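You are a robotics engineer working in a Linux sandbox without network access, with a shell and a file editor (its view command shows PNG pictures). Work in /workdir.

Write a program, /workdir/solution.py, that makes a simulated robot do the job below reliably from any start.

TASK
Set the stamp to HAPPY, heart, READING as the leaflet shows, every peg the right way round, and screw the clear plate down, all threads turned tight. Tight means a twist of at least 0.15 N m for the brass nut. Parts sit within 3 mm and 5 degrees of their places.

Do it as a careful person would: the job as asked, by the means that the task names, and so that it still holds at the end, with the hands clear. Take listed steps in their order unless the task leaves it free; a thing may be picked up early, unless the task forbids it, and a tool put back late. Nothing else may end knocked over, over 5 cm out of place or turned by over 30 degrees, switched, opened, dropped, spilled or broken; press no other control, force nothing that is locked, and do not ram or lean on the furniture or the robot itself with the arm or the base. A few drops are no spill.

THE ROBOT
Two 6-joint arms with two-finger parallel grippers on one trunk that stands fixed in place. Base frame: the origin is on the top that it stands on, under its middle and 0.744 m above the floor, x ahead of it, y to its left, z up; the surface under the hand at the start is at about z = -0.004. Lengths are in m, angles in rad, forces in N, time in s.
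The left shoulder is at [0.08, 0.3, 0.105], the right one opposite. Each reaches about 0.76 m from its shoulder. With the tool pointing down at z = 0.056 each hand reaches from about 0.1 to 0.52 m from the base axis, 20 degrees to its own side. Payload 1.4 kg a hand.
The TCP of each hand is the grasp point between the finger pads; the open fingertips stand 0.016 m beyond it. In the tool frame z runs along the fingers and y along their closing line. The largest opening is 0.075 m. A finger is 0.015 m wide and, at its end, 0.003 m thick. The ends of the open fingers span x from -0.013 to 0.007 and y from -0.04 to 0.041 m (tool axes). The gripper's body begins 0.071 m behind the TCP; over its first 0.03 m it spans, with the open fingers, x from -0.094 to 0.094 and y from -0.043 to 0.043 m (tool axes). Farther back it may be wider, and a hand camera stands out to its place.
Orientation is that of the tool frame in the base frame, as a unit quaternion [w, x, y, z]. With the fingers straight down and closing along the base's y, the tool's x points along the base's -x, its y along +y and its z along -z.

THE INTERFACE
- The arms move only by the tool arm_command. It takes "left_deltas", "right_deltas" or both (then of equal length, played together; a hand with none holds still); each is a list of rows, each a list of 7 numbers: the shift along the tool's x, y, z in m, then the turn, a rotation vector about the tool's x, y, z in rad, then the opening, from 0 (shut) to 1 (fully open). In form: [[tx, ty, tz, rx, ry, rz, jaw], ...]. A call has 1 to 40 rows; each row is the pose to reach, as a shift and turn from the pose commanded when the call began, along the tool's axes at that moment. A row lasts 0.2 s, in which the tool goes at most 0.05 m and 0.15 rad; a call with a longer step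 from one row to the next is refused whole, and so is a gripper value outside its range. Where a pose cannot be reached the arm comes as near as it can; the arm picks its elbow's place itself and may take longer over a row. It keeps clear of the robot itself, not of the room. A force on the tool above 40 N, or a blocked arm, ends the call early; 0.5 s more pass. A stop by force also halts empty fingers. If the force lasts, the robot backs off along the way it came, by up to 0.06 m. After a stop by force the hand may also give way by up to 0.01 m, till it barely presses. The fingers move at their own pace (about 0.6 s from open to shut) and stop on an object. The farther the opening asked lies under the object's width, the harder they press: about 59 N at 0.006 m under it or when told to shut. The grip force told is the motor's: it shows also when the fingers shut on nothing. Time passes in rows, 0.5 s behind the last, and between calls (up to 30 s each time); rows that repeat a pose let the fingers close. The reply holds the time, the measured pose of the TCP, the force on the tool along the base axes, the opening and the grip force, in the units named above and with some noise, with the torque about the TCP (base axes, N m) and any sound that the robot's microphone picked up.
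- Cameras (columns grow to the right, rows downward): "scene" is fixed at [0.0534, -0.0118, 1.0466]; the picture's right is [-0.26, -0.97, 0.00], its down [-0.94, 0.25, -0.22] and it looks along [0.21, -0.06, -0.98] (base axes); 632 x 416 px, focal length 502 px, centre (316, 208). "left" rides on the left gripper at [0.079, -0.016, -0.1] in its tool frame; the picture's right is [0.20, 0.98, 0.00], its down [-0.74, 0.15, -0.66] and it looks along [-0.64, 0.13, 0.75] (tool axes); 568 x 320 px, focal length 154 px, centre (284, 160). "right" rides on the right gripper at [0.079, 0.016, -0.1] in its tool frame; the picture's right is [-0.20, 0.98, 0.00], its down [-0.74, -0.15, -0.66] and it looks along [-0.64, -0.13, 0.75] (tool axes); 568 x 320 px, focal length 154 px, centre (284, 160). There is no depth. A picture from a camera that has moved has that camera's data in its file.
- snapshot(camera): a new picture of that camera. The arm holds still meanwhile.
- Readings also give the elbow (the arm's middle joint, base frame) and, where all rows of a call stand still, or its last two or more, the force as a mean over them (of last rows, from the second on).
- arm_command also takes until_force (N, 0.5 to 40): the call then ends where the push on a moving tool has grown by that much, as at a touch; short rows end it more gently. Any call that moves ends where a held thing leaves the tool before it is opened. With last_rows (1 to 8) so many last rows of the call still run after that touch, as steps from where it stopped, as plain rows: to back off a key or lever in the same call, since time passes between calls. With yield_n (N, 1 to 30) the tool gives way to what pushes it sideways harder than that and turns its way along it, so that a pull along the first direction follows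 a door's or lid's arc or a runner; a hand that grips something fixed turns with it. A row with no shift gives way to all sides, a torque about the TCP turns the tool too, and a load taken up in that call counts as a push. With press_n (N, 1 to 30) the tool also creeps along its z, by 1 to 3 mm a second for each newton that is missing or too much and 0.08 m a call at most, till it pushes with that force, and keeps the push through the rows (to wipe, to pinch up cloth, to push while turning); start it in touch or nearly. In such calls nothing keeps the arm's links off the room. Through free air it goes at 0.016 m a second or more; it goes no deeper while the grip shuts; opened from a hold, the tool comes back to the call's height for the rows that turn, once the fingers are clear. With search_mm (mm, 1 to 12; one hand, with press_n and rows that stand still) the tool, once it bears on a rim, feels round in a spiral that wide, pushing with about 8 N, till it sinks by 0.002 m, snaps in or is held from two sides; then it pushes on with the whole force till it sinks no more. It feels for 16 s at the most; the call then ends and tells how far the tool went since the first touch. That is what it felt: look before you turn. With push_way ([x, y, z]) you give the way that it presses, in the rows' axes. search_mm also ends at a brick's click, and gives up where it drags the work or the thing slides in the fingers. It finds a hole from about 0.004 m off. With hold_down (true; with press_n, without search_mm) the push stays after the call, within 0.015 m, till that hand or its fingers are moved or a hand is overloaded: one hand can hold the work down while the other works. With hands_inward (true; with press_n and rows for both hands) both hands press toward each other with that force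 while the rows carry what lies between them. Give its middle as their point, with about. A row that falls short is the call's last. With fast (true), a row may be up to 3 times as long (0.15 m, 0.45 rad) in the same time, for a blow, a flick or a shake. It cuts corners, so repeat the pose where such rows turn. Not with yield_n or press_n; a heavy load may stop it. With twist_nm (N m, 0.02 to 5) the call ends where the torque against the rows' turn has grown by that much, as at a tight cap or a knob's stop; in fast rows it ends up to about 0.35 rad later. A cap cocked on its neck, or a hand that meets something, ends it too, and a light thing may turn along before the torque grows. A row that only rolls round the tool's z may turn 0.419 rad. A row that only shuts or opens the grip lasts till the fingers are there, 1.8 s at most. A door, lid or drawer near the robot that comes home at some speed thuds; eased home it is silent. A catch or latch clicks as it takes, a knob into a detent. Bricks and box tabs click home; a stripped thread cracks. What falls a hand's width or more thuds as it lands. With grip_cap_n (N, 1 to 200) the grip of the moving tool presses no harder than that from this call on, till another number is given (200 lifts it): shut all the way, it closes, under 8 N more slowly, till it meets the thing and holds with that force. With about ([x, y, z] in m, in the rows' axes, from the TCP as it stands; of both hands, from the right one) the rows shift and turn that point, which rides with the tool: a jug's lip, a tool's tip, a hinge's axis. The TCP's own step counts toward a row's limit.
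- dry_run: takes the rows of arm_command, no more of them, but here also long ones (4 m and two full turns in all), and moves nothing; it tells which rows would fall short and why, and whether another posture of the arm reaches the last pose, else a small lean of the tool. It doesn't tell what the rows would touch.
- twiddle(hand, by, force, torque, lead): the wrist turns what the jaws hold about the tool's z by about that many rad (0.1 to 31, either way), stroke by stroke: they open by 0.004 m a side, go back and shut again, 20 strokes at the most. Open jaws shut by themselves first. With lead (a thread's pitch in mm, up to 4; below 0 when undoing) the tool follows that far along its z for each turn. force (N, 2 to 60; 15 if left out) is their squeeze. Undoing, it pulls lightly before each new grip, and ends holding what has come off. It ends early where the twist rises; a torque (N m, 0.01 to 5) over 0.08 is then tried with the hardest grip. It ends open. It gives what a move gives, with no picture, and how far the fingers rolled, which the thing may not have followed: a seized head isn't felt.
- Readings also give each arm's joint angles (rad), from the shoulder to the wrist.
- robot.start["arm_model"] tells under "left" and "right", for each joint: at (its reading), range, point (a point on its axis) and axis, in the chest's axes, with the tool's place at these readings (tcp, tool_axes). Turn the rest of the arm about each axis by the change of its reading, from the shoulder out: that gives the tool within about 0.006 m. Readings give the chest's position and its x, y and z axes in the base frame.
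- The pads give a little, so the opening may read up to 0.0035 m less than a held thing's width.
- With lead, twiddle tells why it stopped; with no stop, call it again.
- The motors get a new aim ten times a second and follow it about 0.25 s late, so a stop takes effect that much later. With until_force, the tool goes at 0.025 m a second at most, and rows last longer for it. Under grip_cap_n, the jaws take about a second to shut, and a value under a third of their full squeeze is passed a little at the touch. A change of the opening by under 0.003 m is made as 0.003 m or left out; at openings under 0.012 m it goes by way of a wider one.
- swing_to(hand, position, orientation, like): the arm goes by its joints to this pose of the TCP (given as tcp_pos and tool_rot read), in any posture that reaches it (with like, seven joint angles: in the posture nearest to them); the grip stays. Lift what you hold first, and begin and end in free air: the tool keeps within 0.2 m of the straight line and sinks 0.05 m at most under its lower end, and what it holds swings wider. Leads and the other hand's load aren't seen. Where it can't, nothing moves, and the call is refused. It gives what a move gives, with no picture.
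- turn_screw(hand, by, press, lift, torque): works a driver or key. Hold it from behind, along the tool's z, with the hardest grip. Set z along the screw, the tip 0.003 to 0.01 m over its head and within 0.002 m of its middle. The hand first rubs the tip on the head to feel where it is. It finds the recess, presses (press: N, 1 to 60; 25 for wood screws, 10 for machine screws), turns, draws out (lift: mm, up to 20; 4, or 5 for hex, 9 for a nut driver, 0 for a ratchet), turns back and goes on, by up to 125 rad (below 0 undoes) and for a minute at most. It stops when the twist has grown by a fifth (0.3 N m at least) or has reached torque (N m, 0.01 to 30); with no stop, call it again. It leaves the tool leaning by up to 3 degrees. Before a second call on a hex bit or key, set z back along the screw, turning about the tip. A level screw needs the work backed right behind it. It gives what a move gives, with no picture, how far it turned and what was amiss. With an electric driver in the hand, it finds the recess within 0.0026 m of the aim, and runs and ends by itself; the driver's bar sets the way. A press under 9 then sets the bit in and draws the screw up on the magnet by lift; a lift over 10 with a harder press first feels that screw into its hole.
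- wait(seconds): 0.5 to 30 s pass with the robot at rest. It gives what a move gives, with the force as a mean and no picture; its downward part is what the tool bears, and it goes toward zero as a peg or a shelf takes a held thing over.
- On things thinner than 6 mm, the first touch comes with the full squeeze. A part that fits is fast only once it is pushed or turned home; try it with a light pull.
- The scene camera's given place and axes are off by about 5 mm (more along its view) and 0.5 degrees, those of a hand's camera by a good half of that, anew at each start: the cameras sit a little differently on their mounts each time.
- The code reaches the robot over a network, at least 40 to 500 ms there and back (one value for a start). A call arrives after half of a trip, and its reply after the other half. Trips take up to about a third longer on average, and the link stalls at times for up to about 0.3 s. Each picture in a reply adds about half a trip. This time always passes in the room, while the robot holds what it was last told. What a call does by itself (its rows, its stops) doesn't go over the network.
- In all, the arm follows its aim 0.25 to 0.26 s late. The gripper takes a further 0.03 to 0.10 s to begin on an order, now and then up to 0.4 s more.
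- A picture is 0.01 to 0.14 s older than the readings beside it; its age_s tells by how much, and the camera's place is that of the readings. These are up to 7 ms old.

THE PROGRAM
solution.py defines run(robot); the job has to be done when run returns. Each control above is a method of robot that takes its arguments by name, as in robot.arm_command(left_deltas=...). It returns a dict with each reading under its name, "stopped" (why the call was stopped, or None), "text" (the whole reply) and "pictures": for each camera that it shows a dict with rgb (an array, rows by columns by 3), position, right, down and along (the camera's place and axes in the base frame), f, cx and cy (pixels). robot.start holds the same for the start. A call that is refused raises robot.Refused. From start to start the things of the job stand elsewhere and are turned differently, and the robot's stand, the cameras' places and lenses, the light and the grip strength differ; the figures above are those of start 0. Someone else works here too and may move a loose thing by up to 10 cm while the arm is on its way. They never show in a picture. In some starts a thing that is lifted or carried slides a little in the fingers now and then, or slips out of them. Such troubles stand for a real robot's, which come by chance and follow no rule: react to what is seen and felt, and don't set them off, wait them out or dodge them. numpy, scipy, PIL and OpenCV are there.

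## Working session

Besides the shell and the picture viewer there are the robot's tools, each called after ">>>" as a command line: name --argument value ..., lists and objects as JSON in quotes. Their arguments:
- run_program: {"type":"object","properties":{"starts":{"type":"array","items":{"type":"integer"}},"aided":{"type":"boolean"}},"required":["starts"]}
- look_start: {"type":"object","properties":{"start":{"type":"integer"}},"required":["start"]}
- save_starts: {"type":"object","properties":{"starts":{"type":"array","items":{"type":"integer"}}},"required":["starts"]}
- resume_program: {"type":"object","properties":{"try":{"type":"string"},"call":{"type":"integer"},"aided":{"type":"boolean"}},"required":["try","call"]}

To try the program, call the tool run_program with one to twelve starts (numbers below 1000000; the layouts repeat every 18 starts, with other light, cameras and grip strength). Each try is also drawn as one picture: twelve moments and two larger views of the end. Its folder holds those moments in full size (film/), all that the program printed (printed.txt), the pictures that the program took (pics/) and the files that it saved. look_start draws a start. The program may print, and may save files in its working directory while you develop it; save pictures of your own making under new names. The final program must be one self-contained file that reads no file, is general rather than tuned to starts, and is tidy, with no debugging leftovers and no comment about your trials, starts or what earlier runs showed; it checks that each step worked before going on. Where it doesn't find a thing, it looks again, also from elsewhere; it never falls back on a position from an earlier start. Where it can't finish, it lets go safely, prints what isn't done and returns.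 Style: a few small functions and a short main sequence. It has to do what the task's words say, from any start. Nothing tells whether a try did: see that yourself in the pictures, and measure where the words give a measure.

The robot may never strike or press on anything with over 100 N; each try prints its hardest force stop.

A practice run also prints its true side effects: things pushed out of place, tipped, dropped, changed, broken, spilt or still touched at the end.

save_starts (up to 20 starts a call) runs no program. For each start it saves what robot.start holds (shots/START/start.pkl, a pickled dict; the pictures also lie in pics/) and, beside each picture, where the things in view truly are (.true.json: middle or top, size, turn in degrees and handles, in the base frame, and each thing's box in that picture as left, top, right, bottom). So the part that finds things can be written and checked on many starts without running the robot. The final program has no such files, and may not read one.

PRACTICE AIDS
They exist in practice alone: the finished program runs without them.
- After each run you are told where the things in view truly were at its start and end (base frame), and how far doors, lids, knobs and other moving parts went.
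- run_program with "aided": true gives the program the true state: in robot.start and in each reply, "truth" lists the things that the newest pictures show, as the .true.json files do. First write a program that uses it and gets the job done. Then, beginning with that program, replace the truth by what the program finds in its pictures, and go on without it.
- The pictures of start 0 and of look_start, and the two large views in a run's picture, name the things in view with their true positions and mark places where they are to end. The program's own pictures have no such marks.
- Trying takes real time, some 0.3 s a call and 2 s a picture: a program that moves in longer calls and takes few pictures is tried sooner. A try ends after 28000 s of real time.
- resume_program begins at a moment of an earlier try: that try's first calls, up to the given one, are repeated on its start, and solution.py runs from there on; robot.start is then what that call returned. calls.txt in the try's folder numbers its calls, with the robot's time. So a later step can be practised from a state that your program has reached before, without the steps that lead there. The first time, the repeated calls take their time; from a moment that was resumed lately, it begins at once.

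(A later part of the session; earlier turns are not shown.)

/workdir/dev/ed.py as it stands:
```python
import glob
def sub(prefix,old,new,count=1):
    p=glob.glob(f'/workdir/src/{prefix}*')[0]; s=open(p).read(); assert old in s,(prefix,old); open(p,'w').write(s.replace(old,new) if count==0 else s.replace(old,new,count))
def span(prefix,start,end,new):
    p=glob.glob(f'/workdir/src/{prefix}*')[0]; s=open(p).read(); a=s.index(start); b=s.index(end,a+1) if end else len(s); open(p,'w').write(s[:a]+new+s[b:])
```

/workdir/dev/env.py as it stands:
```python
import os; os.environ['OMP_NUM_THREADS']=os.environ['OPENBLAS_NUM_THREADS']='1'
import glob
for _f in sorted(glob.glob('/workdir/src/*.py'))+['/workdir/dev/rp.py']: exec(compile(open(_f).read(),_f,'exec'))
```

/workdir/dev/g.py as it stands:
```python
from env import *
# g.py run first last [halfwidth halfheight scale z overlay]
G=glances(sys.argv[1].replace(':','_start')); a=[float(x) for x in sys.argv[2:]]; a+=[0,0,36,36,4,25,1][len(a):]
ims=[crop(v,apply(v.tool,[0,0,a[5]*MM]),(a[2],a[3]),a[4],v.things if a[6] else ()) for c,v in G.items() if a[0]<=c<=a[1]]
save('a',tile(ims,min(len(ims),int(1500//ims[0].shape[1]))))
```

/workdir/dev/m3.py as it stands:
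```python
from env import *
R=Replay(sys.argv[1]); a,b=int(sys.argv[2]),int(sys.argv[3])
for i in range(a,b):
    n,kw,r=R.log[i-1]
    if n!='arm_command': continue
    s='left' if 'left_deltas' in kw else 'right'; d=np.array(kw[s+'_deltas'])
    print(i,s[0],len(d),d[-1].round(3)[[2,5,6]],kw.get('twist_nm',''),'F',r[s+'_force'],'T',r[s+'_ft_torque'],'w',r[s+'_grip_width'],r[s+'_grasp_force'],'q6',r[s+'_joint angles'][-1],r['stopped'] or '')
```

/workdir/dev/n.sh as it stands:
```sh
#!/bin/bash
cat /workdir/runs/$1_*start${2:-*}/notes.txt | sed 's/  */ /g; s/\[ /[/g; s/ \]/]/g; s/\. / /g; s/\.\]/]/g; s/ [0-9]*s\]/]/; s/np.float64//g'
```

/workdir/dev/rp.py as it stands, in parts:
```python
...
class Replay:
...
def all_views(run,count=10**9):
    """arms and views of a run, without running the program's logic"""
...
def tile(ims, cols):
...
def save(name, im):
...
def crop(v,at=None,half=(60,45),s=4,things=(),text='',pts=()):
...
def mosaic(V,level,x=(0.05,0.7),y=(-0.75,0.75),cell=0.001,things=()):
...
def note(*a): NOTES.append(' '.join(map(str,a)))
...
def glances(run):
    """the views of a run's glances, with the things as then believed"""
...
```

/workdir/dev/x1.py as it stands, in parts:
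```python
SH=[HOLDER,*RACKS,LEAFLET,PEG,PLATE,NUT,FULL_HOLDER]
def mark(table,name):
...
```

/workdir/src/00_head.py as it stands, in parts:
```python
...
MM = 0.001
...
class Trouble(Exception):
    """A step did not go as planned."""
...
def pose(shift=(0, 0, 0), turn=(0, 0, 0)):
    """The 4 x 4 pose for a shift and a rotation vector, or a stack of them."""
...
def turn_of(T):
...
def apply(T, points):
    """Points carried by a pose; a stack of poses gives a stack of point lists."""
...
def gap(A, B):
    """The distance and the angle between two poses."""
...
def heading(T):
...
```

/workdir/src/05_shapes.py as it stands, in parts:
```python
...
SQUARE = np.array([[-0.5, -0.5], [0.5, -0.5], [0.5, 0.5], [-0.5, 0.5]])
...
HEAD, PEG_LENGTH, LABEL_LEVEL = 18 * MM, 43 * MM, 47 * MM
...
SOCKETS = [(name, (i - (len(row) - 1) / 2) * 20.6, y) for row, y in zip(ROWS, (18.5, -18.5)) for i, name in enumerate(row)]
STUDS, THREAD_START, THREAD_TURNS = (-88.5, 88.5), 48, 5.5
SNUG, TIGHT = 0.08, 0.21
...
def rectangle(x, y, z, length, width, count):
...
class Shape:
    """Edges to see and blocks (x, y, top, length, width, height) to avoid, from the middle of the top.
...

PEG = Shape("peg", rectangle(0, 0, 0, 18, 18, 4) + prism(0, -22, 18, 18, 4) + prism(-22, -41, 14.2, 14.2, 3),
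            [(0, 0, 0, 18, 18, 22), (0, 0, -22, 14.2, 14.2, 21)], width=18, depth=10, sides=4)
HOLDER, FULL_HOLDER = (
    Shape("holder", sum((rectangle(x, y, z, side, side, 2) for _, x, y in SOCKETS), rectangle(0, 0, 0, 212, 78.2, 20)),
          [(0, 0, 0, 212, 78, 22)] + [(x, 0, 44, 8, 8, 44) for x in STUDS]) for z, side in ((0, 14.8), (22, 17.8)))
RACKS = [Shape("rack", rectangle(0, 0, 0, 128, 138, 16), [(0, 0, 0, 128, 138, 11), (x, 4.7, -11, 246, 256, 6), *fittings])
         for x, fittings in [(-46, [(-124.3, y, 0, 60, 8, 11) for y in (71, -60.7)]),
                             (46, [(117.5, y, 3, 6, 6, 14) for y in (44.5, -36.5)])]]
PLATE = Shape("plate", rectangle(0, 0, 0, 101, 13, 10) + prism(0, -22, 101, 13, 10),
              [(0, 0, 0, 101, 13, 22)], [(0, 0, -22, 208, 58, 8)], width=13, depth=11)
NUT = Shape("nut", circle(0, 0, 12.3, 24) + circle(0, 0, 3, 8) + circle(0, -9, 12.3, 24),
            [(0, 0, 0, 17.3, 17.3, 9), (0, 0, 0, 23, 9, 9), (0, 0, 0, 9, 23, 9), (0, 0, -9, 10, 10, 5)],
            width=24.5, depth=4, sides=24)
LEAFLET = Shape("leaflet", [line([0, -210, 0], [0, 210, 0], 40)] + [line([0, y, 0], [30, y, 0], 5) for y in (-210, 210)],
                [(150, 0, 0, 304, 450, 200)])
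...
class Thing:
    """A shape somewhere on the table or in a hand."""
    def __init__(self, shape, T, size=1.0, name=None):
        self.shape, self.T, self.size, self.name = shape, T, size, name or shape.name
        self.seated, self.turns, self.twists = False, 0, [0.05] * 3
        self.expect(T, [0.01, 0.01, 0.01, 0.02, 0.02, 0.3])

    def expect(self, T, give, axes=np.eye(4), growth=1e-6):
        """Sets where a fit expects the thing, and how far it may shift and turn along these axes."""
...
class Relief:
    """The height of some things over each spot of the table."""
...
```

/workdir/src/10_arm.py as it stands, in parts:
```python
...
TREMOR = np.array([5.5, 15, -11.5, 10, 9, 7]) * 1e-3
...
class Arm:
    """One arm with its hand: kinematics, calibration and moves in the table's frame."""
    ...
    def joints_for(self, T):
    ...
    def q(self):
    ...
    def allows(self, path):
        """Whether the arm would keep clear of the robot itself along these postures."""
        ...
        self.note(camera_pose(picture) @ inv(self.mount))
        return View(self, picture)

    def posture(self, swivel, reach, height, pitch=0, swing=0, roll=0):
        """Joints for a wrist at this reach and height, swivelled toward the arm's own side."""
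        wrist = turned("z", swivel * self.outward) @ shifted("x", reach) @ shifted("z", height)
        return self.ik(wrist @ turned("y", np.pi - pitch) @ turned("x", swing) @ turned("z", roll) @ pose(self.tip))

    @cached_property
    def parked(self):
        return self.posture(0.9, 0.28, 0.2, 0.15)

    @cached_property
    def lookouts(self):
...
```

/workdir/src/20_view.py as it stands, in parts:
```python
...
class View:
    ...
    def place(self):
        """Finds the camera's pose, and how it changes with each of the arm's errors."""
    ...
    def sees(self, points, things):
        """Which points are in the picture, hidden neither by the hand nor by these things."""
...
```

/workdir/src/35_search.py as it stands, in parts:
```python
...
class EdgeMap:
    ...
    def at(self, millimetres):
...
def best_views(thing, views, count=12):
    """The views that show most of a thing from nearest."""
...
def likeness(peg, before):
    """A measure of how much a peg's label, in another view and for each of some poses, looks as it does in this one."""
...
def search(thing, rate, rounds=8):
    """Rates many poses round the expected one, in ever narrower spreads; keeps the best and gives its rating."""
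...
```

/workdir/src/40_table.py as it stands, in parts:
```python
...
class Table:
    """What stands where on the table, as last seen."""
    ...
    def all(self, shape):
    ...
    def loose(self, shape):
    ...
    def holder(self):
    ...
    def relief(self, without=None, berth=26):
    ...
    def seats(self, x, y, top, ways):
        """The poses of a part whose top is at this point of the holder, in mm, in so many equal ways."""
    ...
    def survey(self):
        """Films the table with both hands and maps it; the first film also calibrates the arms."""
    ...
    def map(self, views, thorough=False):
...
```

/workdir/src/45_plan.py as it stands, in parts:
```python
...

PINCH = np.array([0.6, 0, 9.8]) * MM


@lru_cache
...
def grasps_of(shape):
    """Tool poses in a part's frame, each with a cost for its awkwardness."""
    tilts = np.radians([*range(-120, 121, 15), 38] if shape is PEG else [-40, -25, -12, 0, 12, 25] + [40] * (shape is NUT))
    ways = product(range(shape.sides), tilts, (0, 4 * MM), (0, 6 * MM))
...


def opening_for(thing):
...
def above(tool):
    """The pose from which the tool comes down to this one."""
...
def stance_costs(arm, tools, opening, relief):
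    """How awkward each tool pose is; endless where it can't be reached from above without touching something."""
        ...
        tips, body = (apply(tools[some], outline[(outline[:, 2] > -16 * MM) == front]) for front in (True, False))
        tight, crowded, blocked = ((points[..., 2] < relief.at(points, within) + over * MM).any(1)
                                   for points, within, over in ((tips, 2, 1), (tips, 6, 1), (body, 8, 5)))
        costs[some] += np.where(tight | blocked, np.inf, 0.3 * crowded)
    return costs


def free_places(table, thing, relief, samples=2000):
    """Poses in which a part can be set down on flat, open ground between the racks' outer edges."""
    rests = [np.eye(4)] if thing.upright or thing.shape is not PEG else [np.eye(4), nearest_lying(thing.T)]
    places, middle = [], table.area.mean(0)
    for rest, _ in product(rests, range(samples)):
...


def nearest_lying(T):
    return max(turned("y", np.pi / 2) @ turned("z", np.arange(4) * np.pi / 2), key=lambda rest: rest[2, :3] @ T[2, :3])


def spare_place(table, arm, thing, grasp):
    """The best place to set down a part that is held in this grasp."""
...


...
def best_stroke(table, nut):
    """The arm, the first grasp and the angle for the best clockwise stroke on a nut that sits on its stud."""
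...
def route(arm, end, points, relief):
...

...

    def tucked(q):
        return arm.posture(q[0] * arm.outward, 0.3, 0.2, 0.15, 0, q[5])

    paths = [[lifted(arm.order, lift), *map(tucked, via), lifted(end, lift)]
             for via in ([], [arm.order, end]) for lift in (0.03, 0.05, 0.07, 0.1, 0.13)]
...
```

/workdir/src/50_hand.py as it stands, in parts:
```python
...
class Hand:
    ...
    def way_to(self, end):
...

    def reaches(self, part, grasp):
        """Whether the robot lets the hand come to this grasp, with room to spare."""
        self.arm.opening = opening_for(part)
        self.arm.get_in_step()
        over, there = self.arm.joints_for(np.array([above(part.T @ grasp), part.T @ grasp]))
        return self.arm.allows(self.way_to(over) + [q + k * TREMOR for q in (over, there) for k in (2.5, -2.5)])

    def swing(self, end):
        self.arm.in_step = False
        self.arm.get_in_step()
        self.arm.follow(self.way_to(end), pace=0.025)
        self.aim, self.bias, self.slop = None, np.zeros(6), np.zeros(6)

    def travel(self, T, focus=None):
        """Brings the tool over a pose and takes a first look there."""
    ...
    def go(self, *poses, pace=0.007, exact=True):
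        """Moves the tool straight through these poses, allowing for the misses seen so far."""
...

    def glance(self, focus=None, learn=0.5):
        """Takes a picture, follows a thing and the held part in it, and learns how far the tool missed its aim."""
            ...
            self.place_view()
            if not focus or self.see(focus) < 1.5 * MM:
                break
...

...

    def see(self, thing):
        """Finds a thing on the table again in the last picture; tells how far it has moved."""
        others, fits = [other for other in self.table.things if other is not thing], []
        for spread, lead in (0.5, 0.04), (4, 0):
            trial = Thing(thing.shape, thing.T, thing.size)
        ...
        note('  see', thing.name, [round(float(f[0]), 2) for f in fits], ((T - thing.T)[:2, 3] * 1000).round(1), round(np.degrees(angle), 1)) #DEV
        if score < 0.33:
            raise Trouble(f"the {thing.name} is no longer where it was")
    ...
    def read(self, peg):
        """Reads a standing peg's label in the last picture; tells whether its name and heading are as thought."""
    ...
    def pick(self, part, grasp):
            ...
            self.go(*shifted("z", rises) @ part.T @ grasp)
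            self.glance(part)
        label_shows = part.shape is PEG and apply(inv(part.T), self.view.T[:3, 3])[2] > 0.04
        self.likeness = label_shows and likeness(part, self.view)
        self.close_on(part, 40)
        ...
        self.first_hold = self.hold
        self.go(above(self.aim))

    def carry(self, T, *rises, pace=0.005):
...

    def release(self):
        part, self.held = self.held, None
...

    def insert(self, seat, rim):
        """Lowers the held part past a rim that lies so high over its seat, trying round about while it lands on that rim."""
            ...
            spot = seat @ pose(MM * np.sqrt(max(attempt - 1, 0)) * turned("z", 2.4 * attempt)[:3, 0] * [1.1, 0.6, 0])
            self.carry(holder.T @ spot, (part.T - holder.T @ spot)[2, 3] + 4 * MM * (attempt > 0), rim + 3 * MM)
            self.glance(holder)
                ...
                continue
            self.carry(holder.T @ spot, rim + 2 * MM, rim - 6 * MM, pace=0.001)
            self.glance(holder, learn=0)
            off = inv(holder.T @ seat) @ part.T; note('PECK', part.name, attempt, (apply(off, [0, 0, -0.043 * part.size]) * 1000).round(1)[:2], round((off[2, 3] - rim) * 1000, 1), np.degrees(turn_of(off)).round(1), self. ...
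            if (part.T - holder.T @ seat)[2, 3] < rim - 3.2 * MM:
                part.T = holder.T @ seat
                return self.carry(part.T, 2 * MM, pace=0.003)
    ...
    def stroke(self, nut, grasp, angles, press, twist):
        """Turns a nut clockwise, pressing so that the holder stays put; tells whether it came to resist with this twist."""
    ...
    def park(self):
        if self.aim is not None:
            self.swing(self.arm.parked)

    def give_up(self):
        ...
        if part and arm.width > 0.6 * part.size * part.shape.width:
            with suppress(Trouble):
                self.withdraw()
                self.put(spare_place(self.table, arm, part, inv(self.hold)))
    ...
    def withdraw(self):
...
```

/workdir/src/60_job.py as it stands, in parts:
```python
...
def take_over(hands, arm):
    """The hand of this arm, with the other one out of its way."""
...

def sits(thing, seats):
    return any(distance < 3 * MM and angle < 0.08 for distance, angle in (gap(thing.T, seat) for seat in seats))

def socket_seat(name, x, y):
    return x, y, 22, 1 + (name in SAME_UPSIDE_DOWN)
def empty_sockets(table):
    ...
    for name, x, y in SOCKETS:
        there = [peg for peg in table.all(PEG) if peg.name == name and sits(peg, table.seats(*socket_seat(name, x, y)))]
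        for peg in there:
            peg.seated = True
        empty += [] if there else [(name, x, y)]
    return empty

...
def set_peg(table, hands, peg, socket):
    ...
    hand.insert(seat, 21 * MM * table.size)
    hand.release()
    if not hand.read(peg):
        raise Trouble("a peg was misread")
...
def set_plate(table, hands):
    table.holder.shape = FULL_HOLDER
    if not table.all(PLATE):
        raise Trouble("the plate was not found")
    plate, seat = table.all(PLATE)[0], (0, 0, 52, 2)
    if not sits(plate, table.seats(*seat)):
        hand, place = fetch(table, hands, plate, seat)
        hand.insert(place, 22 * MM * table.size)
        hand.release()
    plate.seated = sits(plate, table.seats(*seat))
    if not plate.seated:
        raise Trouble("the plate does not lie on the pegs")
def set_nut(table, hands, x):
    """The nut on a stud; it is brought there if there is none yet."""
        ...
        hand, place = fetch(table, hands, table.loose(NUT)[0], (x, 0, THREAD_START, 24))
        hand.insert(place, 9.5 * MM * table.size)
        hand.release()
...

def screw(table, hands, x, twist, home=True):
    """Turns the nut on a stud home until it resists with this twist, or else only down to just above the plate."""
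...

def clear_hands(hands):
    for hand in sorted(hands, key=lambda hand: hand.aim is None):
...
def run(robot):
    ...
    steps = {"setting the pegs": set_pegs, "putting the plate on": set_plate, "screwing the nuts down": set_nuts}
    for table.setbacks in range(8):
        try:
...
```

```bash
cd /workdir && dev/n.sh 030 68 | awk -F'[][]' '$2>=814' | grep -E "STROKE|nut height|tw|TEXT st" | sed 's/STROKE //' | cut -c1-70 | paste -sd' ' | fold -w 4000; for s in 54 57 58 61 67 69; do echo "== $s"; dev/n.sh 030 $s | grep -E "STROKE (4.[6-9]|[5-9])|STOP" | sed 's/.*STROKE //; s/ 0.0. :/:/; s/ H .*//' | paste -sd'|'; done; cd dev; python3 - <<'E'
from env import *
R=Replay('030_start68')
for i in (161,162,205,206,207): print(R.log[i-1][2]['text'][:330].split('(')[1:3])
E
python3 g.py '030*68' 950 1100 30 30 3 8 0
```

```text
[827] nut height 0.63 -1.0 [833] 0.52 0.05 : -8 -2 3 -1 H 106.4 [839] nut height 0.6 -0.3 [845] 1.03 0.05 : -1 -1 3 4 H 106.2 [851] nut height 0.67 -0.8 [857] 1.55 0.05 : -3 0 1 1 H 106.6 [863] nut height 0.69 -0.8 [869] 2.06 0.05 : -1 -1 3 1 H 106.4 [875] nut height 0.65 -0.3 [881] 2.58 0.05 : 3 3 -1 3 H 106.6 [887] nut height 0.66 -1.0 [893] 3.09 0.05 : -1 0 -2 2 H 106.5 [899] nut height 0.64 -0.8 [905] 3.61 0.05 : -2 3 -1 -1 H 106.7 [911] nut height 0.61 -1.6 [917] 4.13 0.05 : -1 1 3 2 H 106.8 [923] nut height 0.67 -2.2 [928] 4.49 0.05 : 0 3 0 H 106.9 [965] nut height 0.63 -2.0 [971] 0.52 0.05 : 1 -2 2 3 H 106.9 [977] nut height 0.67 -2.5 [981] tw 9 0.15 19 [-1.5, 2.0, 5.8] 0.0257 [986] tw 24 0.18 17 [1.5, -1.0, 3.8] 0.0257 [988] tw 26 0.16 24 [1.4, -1.3, 4.2] 0.0257 [989] 1.01 0.05 : 7 10 5 5 7 4 13 11 H 106.9 [1000] nut height 0.62 -2.3 [1006] tw 28 0.18 32 [0.6, -1.9, 12.1] 0.0251 [1006] 1.28 0.09 : 1 4 3 9 H 106.9 [1011] nut height 0.69 -2.7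 [1014] TEXT stopped in row 3 (left hand): the torque grew by the amoun [1014] 1.35 0.1 : -20 STOP H 106.7 [1024] nut height 0.63 -2.1 [1027] TEXT stopped in row 5 (left hand): the torque grew by the amoun [1027] 4.56 0.05 : -12 STOP H 107.1 [1037] nut height 0.69 -2.0 [1043] tw 28 0.26 34 [1.0, 0.7, 10.0] 0.0251 [1044] 1.61 0.1 : 2 1 5 16 H 107.4 [1049] nut height 0.66 -2.0 [1054] tw 21 0.24 40 [0.3, 0.8, 12.8] 0.0251 [1056] tw 23 0.25 34 [1.4, 0.7, 11.8] 0.0251 [1058] tw 25 0.26 37 [-0.6, 0.3, 11.6] 0.0251 [1060] tw 27 0.24 34 [1.6, -0.3, 14.1] 0.0251 [1062] tw 28 0.3 33 [0.9, -0.6, 12.7] 0.0251 [1063] 1.88 0.11 : 5 6 13 14 16 13 19 H 106.9 [1068] nut height 0.64 -1.8 [1071] tw 7 0.22 45 [-0.3, 0.0, 10.9] 0.0251 [1072] tw 14 0.24 45 [-1.3, 0.2, 12.1] 0.0251 [1074] tw 21 0.26 40 [0.1, 1.4, 11.2] 0.0254 [1076] tw 23 0.35 39 [-1.4, 0.7, 10.3] 0.0254 [1078] tw 25 0.31 43 [-0.7, 0.2, 12.3] 0.0254 [1080] tw 27 0.33 44 [0.9, -1.4, 11.1] 0.0254 [1082] tw 28 0.31 40 [0.3, -0.3, 10.7] 0.0254 [1083] 2.15 0.12 : 10 12 14 23 19 21 19 H 106.4 [1088] nut height 0.66 -2.0 [1091] TEXT stopped in row 3 (left hand): the torque grew by the amoun [1091] 2.22 0.12 : -18 STOP H 106.4
== 54
4.74: -5 0 -6 -3|5.0: 0 2 -2 -1|5.27: 5 1 3 3 -2|5.54: 1 0 1 0|5.81: 0 0 -1 3|6.07: 2 -1 0 -3|6.34: -1 0 2 0|6.61: -2 -1 -2 0|6.88: 1 1 0 -2|7.14: 2 2 -2 2|7.41: 2 2 4 0|7.68: -5 0 1 10|7.74: -4 STOP|4.76: 0 4 5 3|5.02: 6 2 6 5|5.29: 8 15 10 5 7|5.56: 9 10 9 8|5.83: 5 8 7 9|6.09: 7 8 9 14|6.36: 12 13 14 10 6 13|6.63: 10 13 12 18 16 17 28|6.69: -8 STOP|7.81: -13 STOP
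== 57
4.76: -2 0 1 1|5.02: -4 2 1 -3|5.29: -4 -4 1 -2|5.56: 0 -2 -3 0|5.83: -3 -1 -2 5|6.03: -1 3 -6 STOP|4.76: 2 -2 0 0|5.02: 0 4 1 -4|5.29: -1 2 5 -1|5.56: 1 0 2 2|5.83: 8 8 2 7|6.03: 9 9 -2 STOP|6.09: -14 STOP
== 58
4.76: -1 -1 1 -5|5.02: -4 -4 -3 -2|5.29: 0 -2 0 4|5.56: 0 1 0 -2|5.83: -1 -4 6 2 13|5.89: -12 STOP|4.76: 2 3 3 2|5.96: -8 STOP|5.02: 4 4 4 4|5.29: 3 6 3 2|5.44: 10 27 45|6.03: -6 STOP
== 61
4.76: -1 2 -1 -3|5.02: 3 1 1 -5|5.29: 0 -3 -1 -3|5.56: -3 -4 -1 0|5.83: 0 -1 2 -1|6.09: -4 -2 -5 -5|6.36: -6 -1 -3 -1|6.63: -4 -11 -2 -2|6.89: -3 -5 0 0|7.16: -2 -1 -1 12|7.23: -10 STOP|4.76: -2 5 3 2|5.02: 6 0 -1 0|5.29: 2 1 0 2|5.56: 3 1 2 2|5.83: 8 6 6 8|6.09: 5 5 7 9|6.36: 2 8 12 15|6.63: 5 10 22 18 11 17|6.89: 12 15 14 24 18 21 20 29 54|7.3: -4 STOP
== 67
4.76: -1 3 5 0 -1|5.02: 2 2 -3 3|5.29: -1 2 -2 -2|5.56: -1 -1 -1 -5|5.83: 2 -6 -1 -2|6.09: 7 -2 -4 2 2|6.31: -2 0 12 9|4.76: -1 -1 -2 1|5.02: -1 2 1 2|5.29: -3 1 0 1|5.56: 3 2 -4 1|5.83: -1 3 2 4|6.09: 3 0 0 4|6.26: 9 15 27 30|6.38: -9 STOP
== 69
4.76: -5 -3 -5 0|5.02: -1 0 0 0|5.24: 0 3 8 10|4.76: -2 1 10 7|4.92: 22 19 21 20 24 25|5.31: -12 STOP
['row 8: joint 4 at its end ', '1 is at the shoulder); short by 0.019 m and 2.985 rad; another posture of the arm reaches the last pose)']
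['row 8: joint 4 at its end ', '1 is at the shoulder); short by 0.019 m and 2.985 rad; another posture of the arm reaches the last pose)']
['row 8: joint 6 at its end ', '1 is at the shoulder); short by 0.015 m and 2.286 rad; another posture of the arm reaches the last pose)']
['row 8: joint 6 at its end ', '1 is at the shoulder); short by 0.016 m and 2.286 rad; another posture of the arm reaches the last pose)']
['row 8: joint 6 at its end ', '1 is at the shoulder); short by 0.014 m and 2.513 rad; another posture of the arm reaches the last pose)']
```

View /workdir/v/a.png

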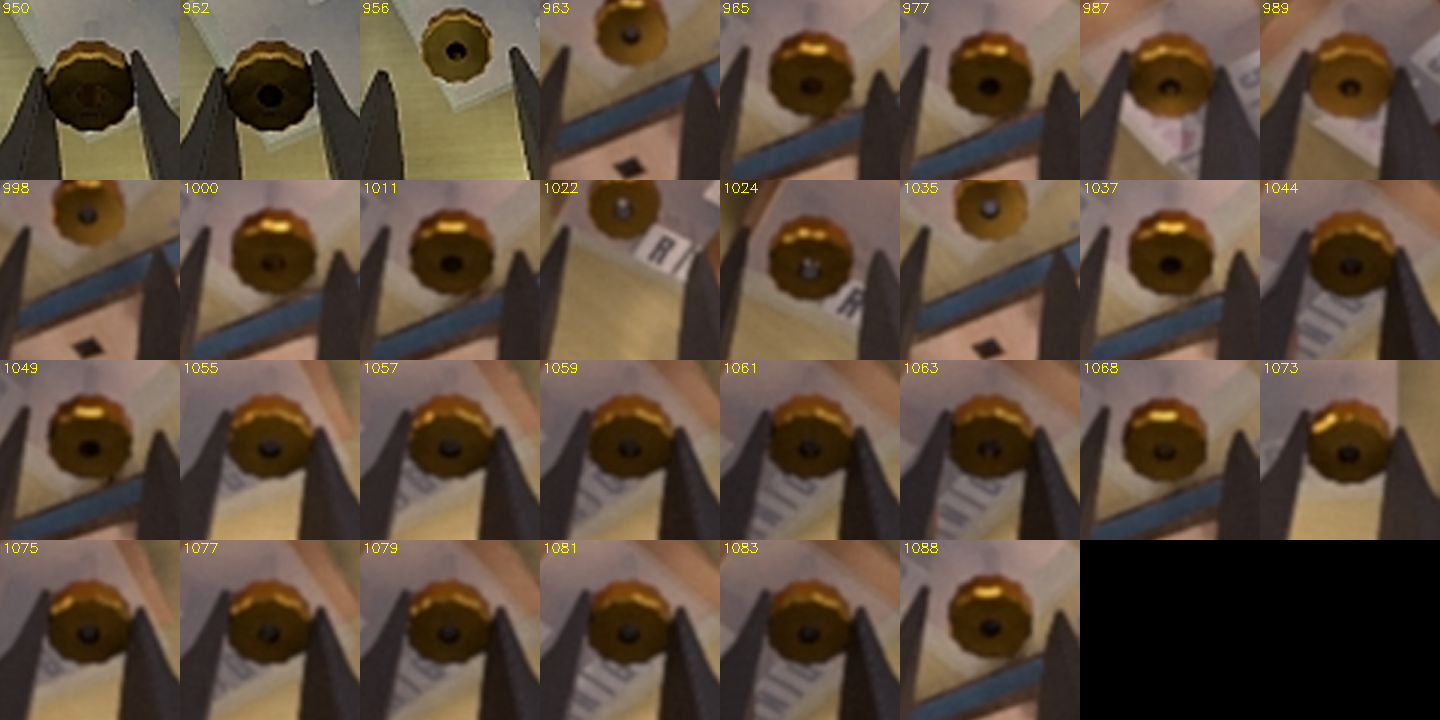

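```bash
cd /workdir && for s in 54 56 58 69; do dev/n.sh 030 $s | grep "nut height" | awk '{printf "%s ",$5}'; echo; done; cd dev; cat >> rp.py <<'E'
def marked(run,name):
    R=Replay(run); A,area,T=pickle.loads(R.keep['marks'][name][1]); arms=[]; SH=[HOLDER,*RACKS,LEAFLET,PEG,PLATE,NUT,FULL_HOLDER]
    for d in A: a=Arm.__new__(Arm); vars(a).update(d,robot=R,reply=R.start); arms.append(a)
    tb=Table(arms); tb.area=area
    for d in T: t=Thing(SH[d.pop('shape')],d['T']); vars(t).update(d); tb.things.append(t)
    tb.size=tb.holder.size; return tb
def views_at(run,name,count):
    tb=marked(run,name); R,arms,V=all_views(run); c=R.keep['marks'][name][0]; V=[v for v in V if v.call<=c][-count:]
    for a,b in zip(arms,tb.arms): a.errors=b.errors
    for v in V: v.place()
    return tb,V
E
cat > f7.py <<'E'
from env import *
tb,V=views_at('030_start71','survey1',40)
for t in tb.all(NUT): print(t.T[:3,3],t.T[:3,2],t.seated,getattr(t,'score',0))
t=tb.loose(NUT)[0]; m=t.middle
G,aw=grasps_of(t.shape); tools=t.T@G; st=tools[:,2,2]<-0.45; tools=tools[st]
far=Thing(PEG,pose([0.9,1,0])); print(tb.all(LEAFLET)[0].T)
for b in tb.arms:
    c=[np.isfinite(stance_costs(b,tools,opening_for(t),Relief(th))) for th in ([far],tb.all(LEAFLET),[x for x in tb.things if x is not t and x.shape is not LEAFLET],[x for x in tb.things if x is not t])]
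    print(b.side,[x.sum() for x in c])
    for i in np.flatnonzero(c[0]): print('  z',tools[i][:3,2].round(2),'x',tools[i][:3,0].round(2),[int(x[i]) for x in c],np.degrees(np.arcsin(G[st][i][2,0])).round())
im=mosaic(V,0.012,(m[0]-0.15,m[0]+0.15),(m[1]-0.15,m[1]+0.2),0.0006,tb.things)[:480]
save('a',np.hstack([im]+[crop(v,m,(20,30),8,tb.things) for v in best_views(t,V,3)]))
E
python3 f7.py
```

```text
2.3 2.6 2.1 2.0 2.2 2.4 2.0 1.8 1.9 1.1 1.1 1.7 1.4 2.0 1.6 1.4 1.3 1.4 1.4 1.2 1.5 1.4 1.7 1.0 1.1 0.9 0.6 0.2 0.7 0.2 -0.2 1.6 1.8 1.9 0.4 1.0 1.0 0.7 0.9 0.3 0.0 
1.1 1.0 1.1 1.1 1.4 1.1 1.2 1.2 1.1 0.9 1.2 1.3 0.9 2.0 2.0 1.5 2.2 1.9 1.4 1.4 1.7 1.5 1.9 1.9 1.8 1.5 1.8 0.7 1.2 0.1 0.3 0.3 -0.0 -0.0 1.0 0.9 1.0 1.4 1.4 0.7 0.4 0.5 0.3 0.2 -0.4 
0.7 0.6 0.6 0.6 0.5 0.5 0.5 0.6 0.4 0.5 0.3 1.0 0.8 0.6 0.8 0.3 0.6 -0.0 -0.3 -0.0 -0.1 0.2 -0.2 0.0 -0.3 -1.6 -0.3 0.0 -0.6 0.3 0.1 0.5 -0.3 
-0.9 -0.8 -1.0 -0.9 -0.7 -0.8 -1.3 -1.5 -1.4 0.3 0.0 0.3 0.4 -0.2 0.2 -0.1 -0.2 0.4 -0.1 -0.7 -0.1 -1.5 -1.4 -0.1 
[0.3666 0.1075 0.0604] [0.0008 0.001  1.    ] True 1.2338845721076528
[ 0.5046 -0.1689  0.0138] [0.6229 0.0493 0.7808] False 0.9128974576657406
[[ 0.433  -0.1556 -0.8878  0.5167]
 [ 0.0682  0.9878 -0.1399  0.0808]
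 [ 0.8988  0.      0.4384  0.    ]
 [ 0.      0.      0.      1.    ]]
left [np.int64(0), np.int64(0), np.int64(0), np.int64(0)]
right [np.int64(0), np.int64(0), np.int64(0), np.int64(0)]
```

View /workdir/v/a.png

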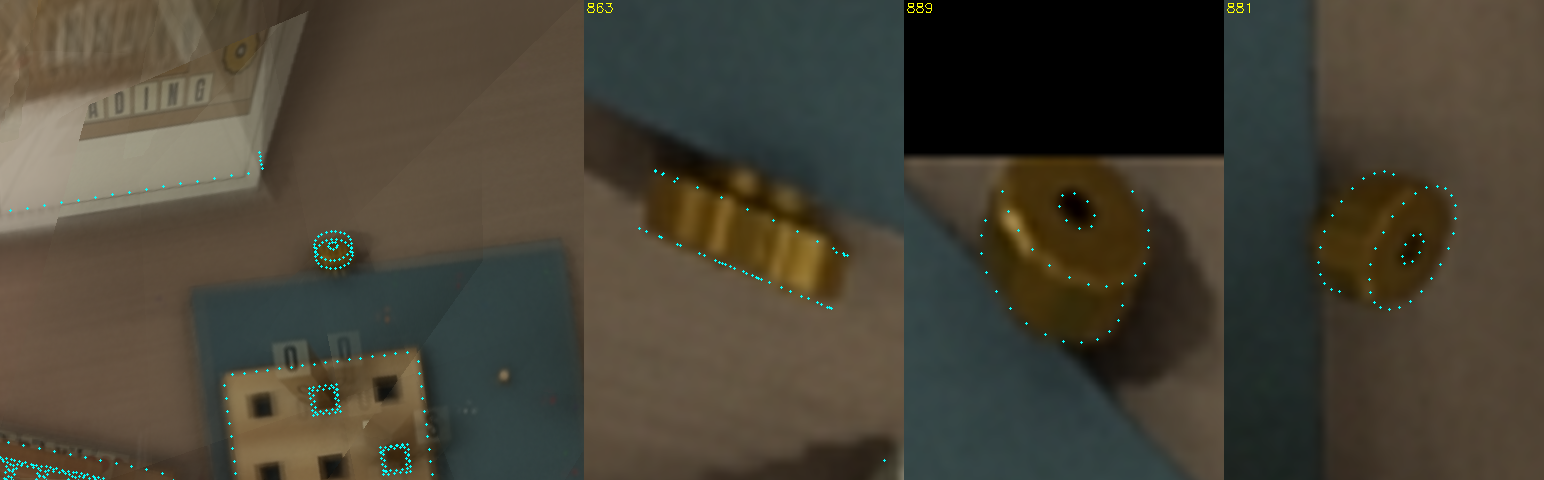

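```bash
cd /workdir/dev && cat > st.py <<'E'
import glob,sys,re,collections
S=collections.defaultdict(list)
for f in sorted(glob.glob(f'/workdir/runs/{sys.argv[1]}_*/notes.txt')):
    for l in open(f):
        w=l.split()
        if len(w)>3 and w[2]=='plan': key=(w[3] if w[3] in('nut','plate') else 'peg',float(w[-2])+0); first=True
        if len(w)>3 and w[2]=='PECK':
            if first: S[key].append(0); first=False
            S[key][-1]+=1
for k in sorted(S): print(k,len(S[k]),sorted(collections.Counter(S[k]).items()))
E
python3 st.py 030; ./n.sh 030 61 | awk -F'[][]' '$2>=835 && $2<=872' | cut -c1-120; ./n.sh 030 57 | awk -F'[][]' '$2>=480 && $2<=499' | grep plan;  ./n.sh 030 69 | awk -F'[][]' '$2>=719 && $2<=831' | grep -v rej| cut -c1-120
```

```text
('nut', -40.0) 1 [(1, 1)]
('nut', -25.0) 1 [(1, 1)]
('nut', -12.0) 1 [(4, 1)]
('nut', 0.0) 10 [(1, 8), (2, 1), (8, 1)]
('nut', 12.0) 3 [(1, 2), (3, 1)]
('nut', 25.0) 1 [(1, 1)]
('peg', -30.0) 6 [(1, 6)]
('peg', -15.0) 21 [(1, 13), (2, 4), (3, 1), (5, 2), (7, 1)]
('peg', 0.0) 85 [(1, 74), (2, 7), (3, 3), (5, 1)]
('peg', 15.0) 5 [(1, 5)]
('plate', -25.0) 1 [(1, 1)]
('plate', -12.0) 2 [(1, 1), (2, 1)]
('plate', 0.0) 5 [(1, 4), (4, 1)]
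('plate', 12.0) 1 [(1, 1)]
[835] see I [0.46, 0.43] [-0 0.1] 0.5
[835] miss [-1.3 0 0.2 -0.7 2.4 4.3] slop [-0.6 0.6 0.3 -6.2 -0.9 8.5]
[836] grip 0.0162 0.016970374976838547 34.1
[841] see holder [0.48, 0.42] [0 0.4] 0.1
[841] miss [0.3 -1.4 -2.4 2.9 6 3.7] slop [1.4 -2 -0.6 2 5.1 -3.7]
[841] held 0.96 [-0.4 -0.1 0] [-0 0 0] 0.0162
[843] see holder [0.47, 0.43] [0.2 0.3] 0.1
[843] miss [1 1 1.6 -4 -5.8 -5] slop [0 -0.4 -0.8 -1.4 2.6 0.5]
[843] held 0.96 [-0.4 -0.1 -0] [-0 0 1] 0.0162
[845] see holder [0.52, 0.48] [-0.2 0.2] 0.0
[845] miss [-1.4 0.7 4.6 5.4 2.5 0.3] slop [0.6 -0.2 0.6 1.4 5.6 -0.1]
[845] held 0.96 [-0.4 -0.2 0] [-0 0 1] 0.0162
[845] PECK I 0 [-1 0.8] -1.5 [0.3 0.1 0.1] [-0.1, -0.7, 2.2]
[847] see holder [0.49, 0.45] [-0.2 0.3] 0.0
[847] miss [-0.9 0.5 -0.6 -4.4 4.3 -5.6] slop [0.3 0.4 -0.3 -1.4 4.4 -0.1]
[847] held 0.96 [-0.4 -0.2 -0] [-0 -1 0] 0.0162
[849] see holder [0.5, 0.46] [-0 0.3] 0.0
[849] miss [0.6 0.7 0.6 0.1 -2.3 3.2] slop [0.3 0.3 -0.6 -3.1 5.6 -1.1]
[849] held 0.95 [-0.5 -0.2 -0] [-0 0 1] 0.0162
[849] PECK I 1 [0.8 0.2] -5.4 [-0 -0.1 0.1] [0.9, 0.6, -0.1]
[853] see I [0.65, 0.61] [0.4 -0] 0.1
[853] miss [-0.4 0.8 -2.2 -7.6 3.9 2.4] slop [0.3 1.5 -0.5 -3.7 4.4 2.2]
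[853] read I [2.9 -0 2.9 -0] I 2.9
[853] plan N left cost 0.28 0.47 tilt -15.0 True
[856] TEXT every row is in reach
[860] see N [0.6, 0.56] [-0.4 0.4] 0.1
[860] miss [-0.7 1.5 -1.6 2.6 6 5] slop [0.9 0.1 -0.5 -0.6 0.9 5.2]
[862] see N [0.62, 0.58] [-0.4 0.2] 0.3
[862] miss [-0.4 -0.8 1 -5.4 -3 -6.7] slop [-0.3 0.7 -0.4 -1.8 0.1 0.4]
[863] grip 0.0162 0.016970374967941338 34.7
[868] see holder [0.59, 0.56] [0.1 -1.1] 0.7
[868] see holder [0.59, 0.57] [0.4 -1] 0.5
[868] see holder [0.61, 0.57] [0.6 -1.1] 0.1
[868] miss [-0.2 -1.1 -0.7 7.3 -7.4 5.1] slop [1.4 -1.9 -1.4 9.1 -8.2 11.8]
[868] held 0.8 [-0.4 -0.2 0] [0 2 -1] 0.0162
[870] see holder [0.21, 0.25] [-3.2 4.8] 4.2
[870] SETBACK the holder is no longer where it was
[482] plan G left cost 0.19 1.21 tilt -30.0 True
[719] plan G left cost 0.41 3.01 tilt 90.0 False
[720] TEXT every row is in reach
[725] see G [0.67, 0.63] [-0 0.3] 0.3
[725] miss [-1.5 0.6 -2.2 -4.4 -0.8 1.2] slop [-1.3 0.4 -2 -10.2 -1.8 -1]
[727] see G [0.64, 0.6] [-0.2 0.1] 0.3
[727] miss [-0 -1.1 0.6 0.4 3.3 -3.2] slop [-1 -0.2 -0.9 -5 -0.9 1]
[728] grip 0.0169 0.017875751157257442 34.6
[733] miss [-0.3 -0.1 -1.8 0.7 -1.7 -1.9] slop [0 0.8 -1 1.5 -2 1.3]
[733] held 0.96 [-0.1 -0.1 0] [-0 1 -2] 0.0169
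[735] miss [-0.3 0.2 0.4 0.4 2.1 -2] slop [-0 0.9 -1.1 1 -0.2 -0.1]
[735] held 0.96 [-0.1 -0.2 -0] [0 1 -1] 0.0169
[737] miss [-0.4 0.4 1.9 0.2 -0.4 2.4] slop [-0.5 1.1 -0.8 1.8 -0.5 1.9]
[737] held 0.95 [-0.1 -0.1 -0] [1 0 -0] 0.0169
[740] see G [0.69, 0.65] [0.5 0.6] 0.1
[740] miss [-0.5 0.7 -1.6 1.7 7.6 4.9] slop [0.1 1.1 -0.8 0.7 1.3 2.4]
[740] SETBACK no grasp on the G would do
[826] MARK survey3
[826] plan G left cost 1.34 2.04 tilt 45.0 True
[827] TEXT every row is in reach
[831] see G [0.04, 0.05] [0.1 2.8] 2.2
[831] SETBACK the G is no longer where it was
```

```bash
cd /workdir/dev && cat > f8.py <<'E'
from env import *
G=glances('030_start61'); R,arms,V=all_views('030_start61'); tb=marked('030_start61','survey2'); tb3=marked('030_start61','survey3')
for a,b in zip(arms,tb.arms): a.errors=b.errors
v=next(v for v in V if v.call==870); v.place()
ims=[crop(G[c],(284,130),(125,110),2,G[c].things) for c in (853,868)]+[crop(v,(284,130),(125,110),2,G[853].things)]
print([(c,G[c].things[0].T[:2,3],np.degrees(heading(G[c].things[0].T)).round(1)) for c in (841,853,868)],[(t.holder.T[:2,3],np.degrees(heading(t.holder.T)).round(1)) for t in (marked('030_start61','survey0'),tb,tb3)])
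save('a',tile(ims,3))
E
python3 f8.py; python3 m3.py 030_start61 864 872
```

```text
[(841, array([ 0.3252, -0.0438]), np.float64(11.4)), (853, array([ 0.3249, -0.0427]), np.float64(11.4)), (868, array([ 0.326 , -0.0459]), np.float64(12.7))] [(array([ 0.3252, -0.0453]), np.float64(11.7)), (array([ 0.3255, -0.0453]), np.float64(11.8)), (array([ 0.3243, -0.0433]), np.float64(11.4))]
864 l 20 [-0.044 -0.002  0.   ]  F [-0.9, 1.6, -1.6] T [-0.07, -0.05, -0.02] w 0.0162 34.1 q6 0.932 
866 l 13 [ 0.033 -0.174  0.   ]  F [0.5, 0.2, 0.2] T [0.01, -0.01, -0.03] w 0.0162 33.4 q6 1.007 
867 l 13 [-0. -0.  0.]  F [-3.2, 3.9, -1.0] T [-0.03, -0.06, 0.06] w 0.0162 33.7 q6 1.012 
869 l 19 [ 0.023 -0.018  0.   ]  F [1.1, -1.4, 1.9] T [0.03, 0.01, -0.04] w 0.0162 33.8 q6 1.03 
871 l 20 [-0.043  0.004  0.   ]  F [-1.2, 0.7, -1.6] T [-0.02, -0.02, 0.0] w 0.0162 34.2 q6 1.025 
```

View /workdir/v/a.png

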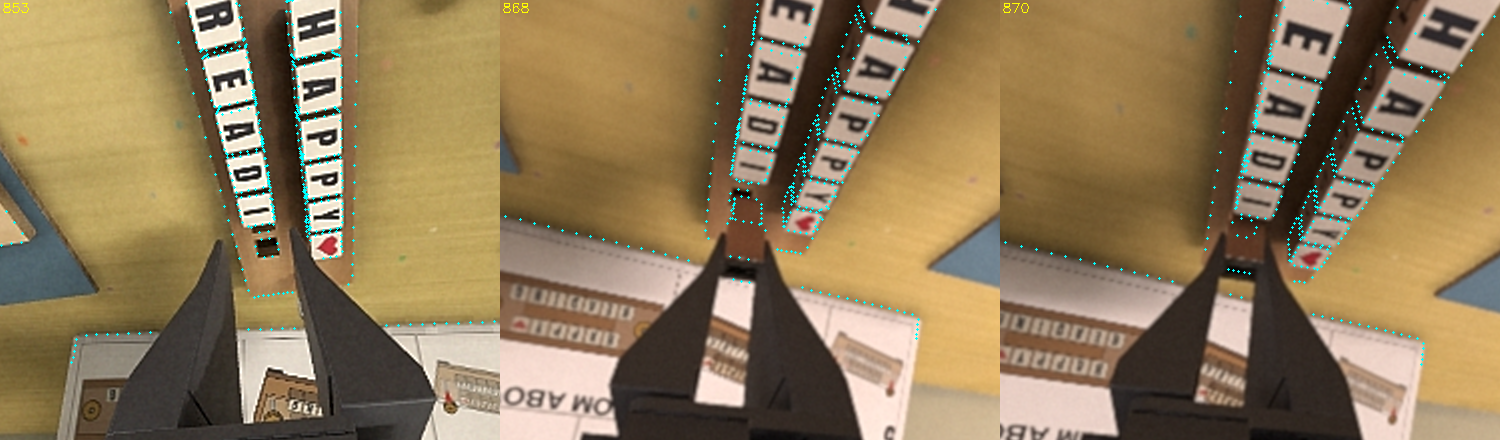

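```bash
cd /workdir/dev && cp -r ../src /tmp/src_030 && cat > /tmp/e.py <<'E'
import sys; sys.path.insert(0,'/workdir/dev')
from ed import *
# holder shape
span('05','HOLDER, FULL_HOLDER = (','RACKS =','''HOLDER = holder_shape(SOCKETS)
''')
sub('05','''PEG = Shape("peg"''','''def holder_shape(empty):
    """The holder with these sockets open and the tops of pegs over the others."""
    marks = [rectangle(x, y, *((0, 14.8, 14.8) if (name, x, y) in empty else (22, 17.8, 17.8)), 2) for name, x, y in SOCKETS]
    return Shape("holder", sum(marks, rectangle(0, 0, 0, 212, 78.2, 20)),
                 [(0, 0, 0, 212, 78, 22)] + [(x, 0, 44, 8, 8, 44) for x in STUDS])


PEG = Shape("peg"''')
sub('05','self.seated, self.turns, self.twists = False, 0, [0.05] * 3','self.seated, self.tight, self.turns, self.twists = False, 0, 0, [0.05] * 3')
sub('60','''        there = [peg for peg in table.all(PEG) if peg.name == name and sits(peg, table.seats(*socket_seat(name, x, y)))]
        for peg in there:
            peg.seated = True
        empty += [] if there else [(name, x, y)]
    return empty''','''        if not any(settle(peg, table.seats(*socket_seat(name, x, y))) for peg in table.all(PEG) if peg.name == name):
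            empty.append((name, x, y))
    table.holder.shape = holder_shape(empty)
    return empty''')
span('60','def sits(','def socket_seat','''def settle(part, seats):
    """Whether a part was seen in one of these seats; if so, it is noted as seated there."""
    for seat in seats:
        distance, angle = gap(part.T, seat)
        if distance < 3 * MM and angle < 0.08:
            part.T, part.seated = seat, True
            return True


''')
sub('60','''    table.holder.shape = FULL_HOLDER
''','')
sub('60','if not sits(plate, table.seats(*seat)):','if not settle(plate, table.seats(*seat)):')
sub('60','''    plate.seated = sits(plate, table.seats(*seat))
    if not plate.seated:''','''    if not settle(plate, table.seats(*seat)):''')
sub('60','hand.insert(place, 22 * MM * table.size)','hand.insert(place, 22 * MM * table.size, doubt=2 * MM)')
sub('60','hand.insert(place, 9.5 * MM * table.size)','hand.insert(place, 9.5 * MM * table.size, doubt=2 * MM)')
sub('60','''    hand.release()
    if not hand.read(peg):''','''    hand.release(roam=False)
    if not hand.read(peg):''')
span('60','def screw(','def clear_hands','''def screw(table, hands, x, until):
    """Turns the nut on a stud on until it has made so many turns or is tight; slowly, once it nears the plate."""
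    nut, holder = set_nut(table, hands, x), table.holder
    arm, grasp, room = best_stroke(table, nut)
    hand, start, resists = take_over(hands, arm), holder.T, False
    arm.opening = opening_for(nut)
    hand.travel(nut.T @ grasp, holder)
    while nut.turns < until - 0.1:
        slow = resists or nut.turns > THREAD_TURNS - 2.2
        twist, longest, step, press = (TIGHT, 1.7, 0.06, 14) if slow else (SNUG, 4, 0.12, 6)
        nut.T = table.seats(x, 0, THREAD_START - min(nut.turns, THREAD_TURNS), 1)[0]
        hand.go(nut.T @ grasp)
        hand.glance(holder)
        t = Thing(NUT, nut.T, nut.size); t.expect(nut.T, [2e-4, 2e-4, 3e-3, 1e-3, 1e-3, 1e-3]); s = search(t, partial(agreement, t, [hand.view], [])); note('nut height', round(s, 2), ((t.T - nut.T)[2, 3] * 1000).round(1), x) #DEV
        angles = np.arange(0, min(room, longest, (until - nut.turns) * 2 * np.pi), step)
        resists = hand.stroke(nut, grasp, angles, press + min(80 * gap(start, holder.T)[1], 12), twist)
        nut.tight = nut.tight + 1 if slow and resists else 0
        if nut.tight:
            break
    hand.withdraw()


def set_nuts(table, hands):
    """Runs the nuts down turn about, since one alone would lever the plate up."""
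    studs = {set_nut(table, hands, x): x for x in STUDS}
    while not all(nut.tight for nut in studs):
        farthest = max(nut.turns for nut in studs)
        if farthest > 2 * THREAD_TURNS + table.setbacks:
            raise Trouble("a nut does not get tight")
        screw(table, hands, studs[min(studs, key=lambda nut: nut.turns + 1.5 * nut.tight)], farthest + 0.52)


''')
span('60','    for table.setbacks in range(8):','    with suppress(Trouble):\n        clear_hands','''    for _ in range(24):
        try:
            clear_hands(hands)
            table.survey()
            mark(table, f'survey{_}') #DEV
            for name, step in list(steps.items()):
                step(table, hands)
                mark(table, step.__name__[4:]) #DEV
                del steps[name]
        except Trouble as trouble:
            print(f"Setback: {trouble}.")
            note('SETBACK', trouble) #DEV
            table.setbacks += 1
        if not steps or table.setbacks > 8:
            break
''')
# hand
span('50','    def reaches(','    def swing(','''    def reaches(self, part, grasp):
        """Whether the hand can come to this grasp; near its own body, the robot is asked."""
        arm, tool = self.arm, part.T @ grasp
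        arm.opening = opening_for(part)
        if np.isfinite(stance_costs(arm, tool[None], arm.opening, self.table.relief(part))[0]):
            return True
        over, there = arm.joints_for(np.array([above(tool), tool]))
        self.swing(arm.tucked(over))
        return arm.allows(self.way_to(over) + [q + k * TREMOR for q in (over, there) for k in (2.5, -2.5)])

''')
sub('45','''    def tucked(q):
        return arm.posture(q[0] * arm.outward, 0.3, 0.2, 0.15, 0, q[5])

''','')
sub('45','map(tucked, via)','map(arm.tucked, via)')
sub('10','''    @cached_property
    def parked''','''    def tucked(self, q):
        """A high posture with the swivel and the roll of this one."""
        return self.posture(q[0] * self.outward, 0.3, 0.2, 0.15, 0, q[5])

    @cached_property
    def parked''')
sub('50','''        if self.aim is not None:
            self.swing(self.arm.parked)''','''        if norm(self.arm.q - self.arm.parked) > 0.15:
            self.swing(self.arm.parked)''')
sub('50','''    def glance(self, focus=None, learn=0.5):''','''    def glance(self, focus=None, learn=0.5, **how):''')
sub('50','self.see(focus) <','self.see(focus, **how) <')
sub('50','''    def see(self, thing):
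        """Finds a thing on the table again in the last picture; tells how far it has moved."""''','''    def see(self, thing, roam=True, insist=True):
        """Finds a thing again in the last picture, at its place or round about; tells how far it has moved."""''')
sub('50','for spread, lead in (0.5, 0.04), (4, 0):','for spread, lead in [(0.5, 0.04)] + [(4, 0)] * roam:')
sub('50','''        if score < 0.33:''','''        if score < 0.45 and not insist:
            return 0
        if score < 0.33:''')
sub('50','''            self.glance(part)
        label_shows = part.shape is PEG and apply(inv(part.T), self.view.T[:3, 3])[2] > 0.04
        self.likeness = label_shows and likeness(part, self.view)''','''            self.glance(part, insist=False)
        label = part.place(np.c_[0.8 * HEAD * SQUARE, [0] * 4])
        faces_camera = part.shape is PEG and apply(inv(part.T), self.view.T[:3, 3])[2] > 0.04
        self.likeness = faces_camera and self.view.sees(label, self.table.things).all() and likeness(part, self.view)''')
sub('50','''    def release(self):''','''    def release(self, roam=True):''')
sub('50','''        self.go(above(self.aim))
        self.glance(part)''','''        self.go(above(self.aim))
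        self.glance(part, roam=roam)''')
sub('50','def insert(self, seat, rim):','def insert(self, seat, rim, doubt=0):')
sub('50','(attempt > 0), rim + 3 * MM)','(attempt > 0), rim + doubt + 3 * MM)')
sub('50','rim + 2 * MM, rim - 6 * MM, pace','rim + doubt + 2 * MM, rim - doubt - 6 * MM, pace')
sub('50','''< rim - 3.2 * MM:
                part.T = holder.T @ seat''','''< rim - doubt - 3.2 * MM:
                part.T, self.table.setbacks = holder.T @ seat, 0''')
# planner
sub('45','''[-40, -25, -12, 0, 12, 25] + [40] * (shape is NUT))''','''[-40, -25, -12, 0, 12, 25] + [-70, -55, 40, 55] * (shape is NUT))''')
sub('45','''    rests = [np.eye(4)] if thing.upright or thing.shape is not PEG else [np.eye(4), nearest_lying(thing.T)]
''','''    rests = [np.eye(4)] if thing.upright else [np.eye(4), pose(turn=turn_of(thing.T))]
''')
span('45','def nearest_lying','def spare_place','')
sub('45','''        tight, crowded, blocked = ((points[..., 2] < relief.at(points, within) + over * MM).any(1)
                                   for points, within, over in ((tips, 2, 1), (tips, 6, 1), (body, 8, 5)))
        costs[some] += np.where(tight | blocked, np.inf, 0.3 * crowded)''','''        tight, crowded, blocked, blind = (
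            (points[..., 2] < relief.at(points, within) + over * MM).any(1)
            for points, within, over in ((tips, 2, 1), (tips, 6, 1), (body, 8, 5), (apply(tools[some], SIGHT_LINE), 6, 6)))
        costs[some] += np.where(tight | blocked, np.inf, 0.3 * crowded + 0.8 * blind)''')
sub('45','''PINCH = np.array([0.6, 0, 9.8]) * MM
''','''PINCH = np.array([0.6, 0, 9.8]) * MM
SIGHT_LINE = np.linspace(PINCH, [0.079, 0, -0.1], 10)[2:]
''')
E
python3 /tmp/e.py; grep -n "FULL_HOLDER\|SH.index\|is HOLDER\|sits(" ../src/*.py x1.py rp.py m1.py | cut -c1-170
```

```text
../src/50_hand.py:61:        things = self.table.things; keep = lambda: KEEP.setdefault('views', {}).update({len(TAP.log): (view.T, view.tool, [(SH.index(t.shape), t.T, t
x1.py:1:SH=[HOLDER,*RACKS,LEAFLET,PEG,PLATE,NUT,FULL_HOLDER]
x1.py:3:    KEEP.setdefault('marks',{})[name]=(len(TAP.log),_pickle.dumps(([{k:v for k,v in vars(a).items() if k not in('robot','reply','lookouts')} for a in table.arms],
rp.py:106:        tb.map(V); pickle.dump([dict(vars(t),shape=SH.index(t.shape)) for t in tb.things],open(f,'wb'))
rp.py:115:            v.T,v.tool,th,h=R.keep['views'][v.call]; v.things=[Thing([HOLDER,*RACKS,LEAFLET,PEG,PLATE,NUT,FULL_HOLDER][s] if isinstance(s,int) else SH.get(s) or
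rp.py:119:    R=Replay(run); A,area,T=pickle.loads(R.keep['marks'][name][1]); arms=[]; SH=[HOLDER,*RACKS,LEAFLET,PEG,PLATE,NUT,FULL_HOLDER]
m1.py:5:env.KEEP={}; env.TAP=SimpleNamespace(log=[]); env.SH=[HOLDER,*RACKS,LEAFLET,PEG,PLATE,NUT,FULL_HOLDER]
```

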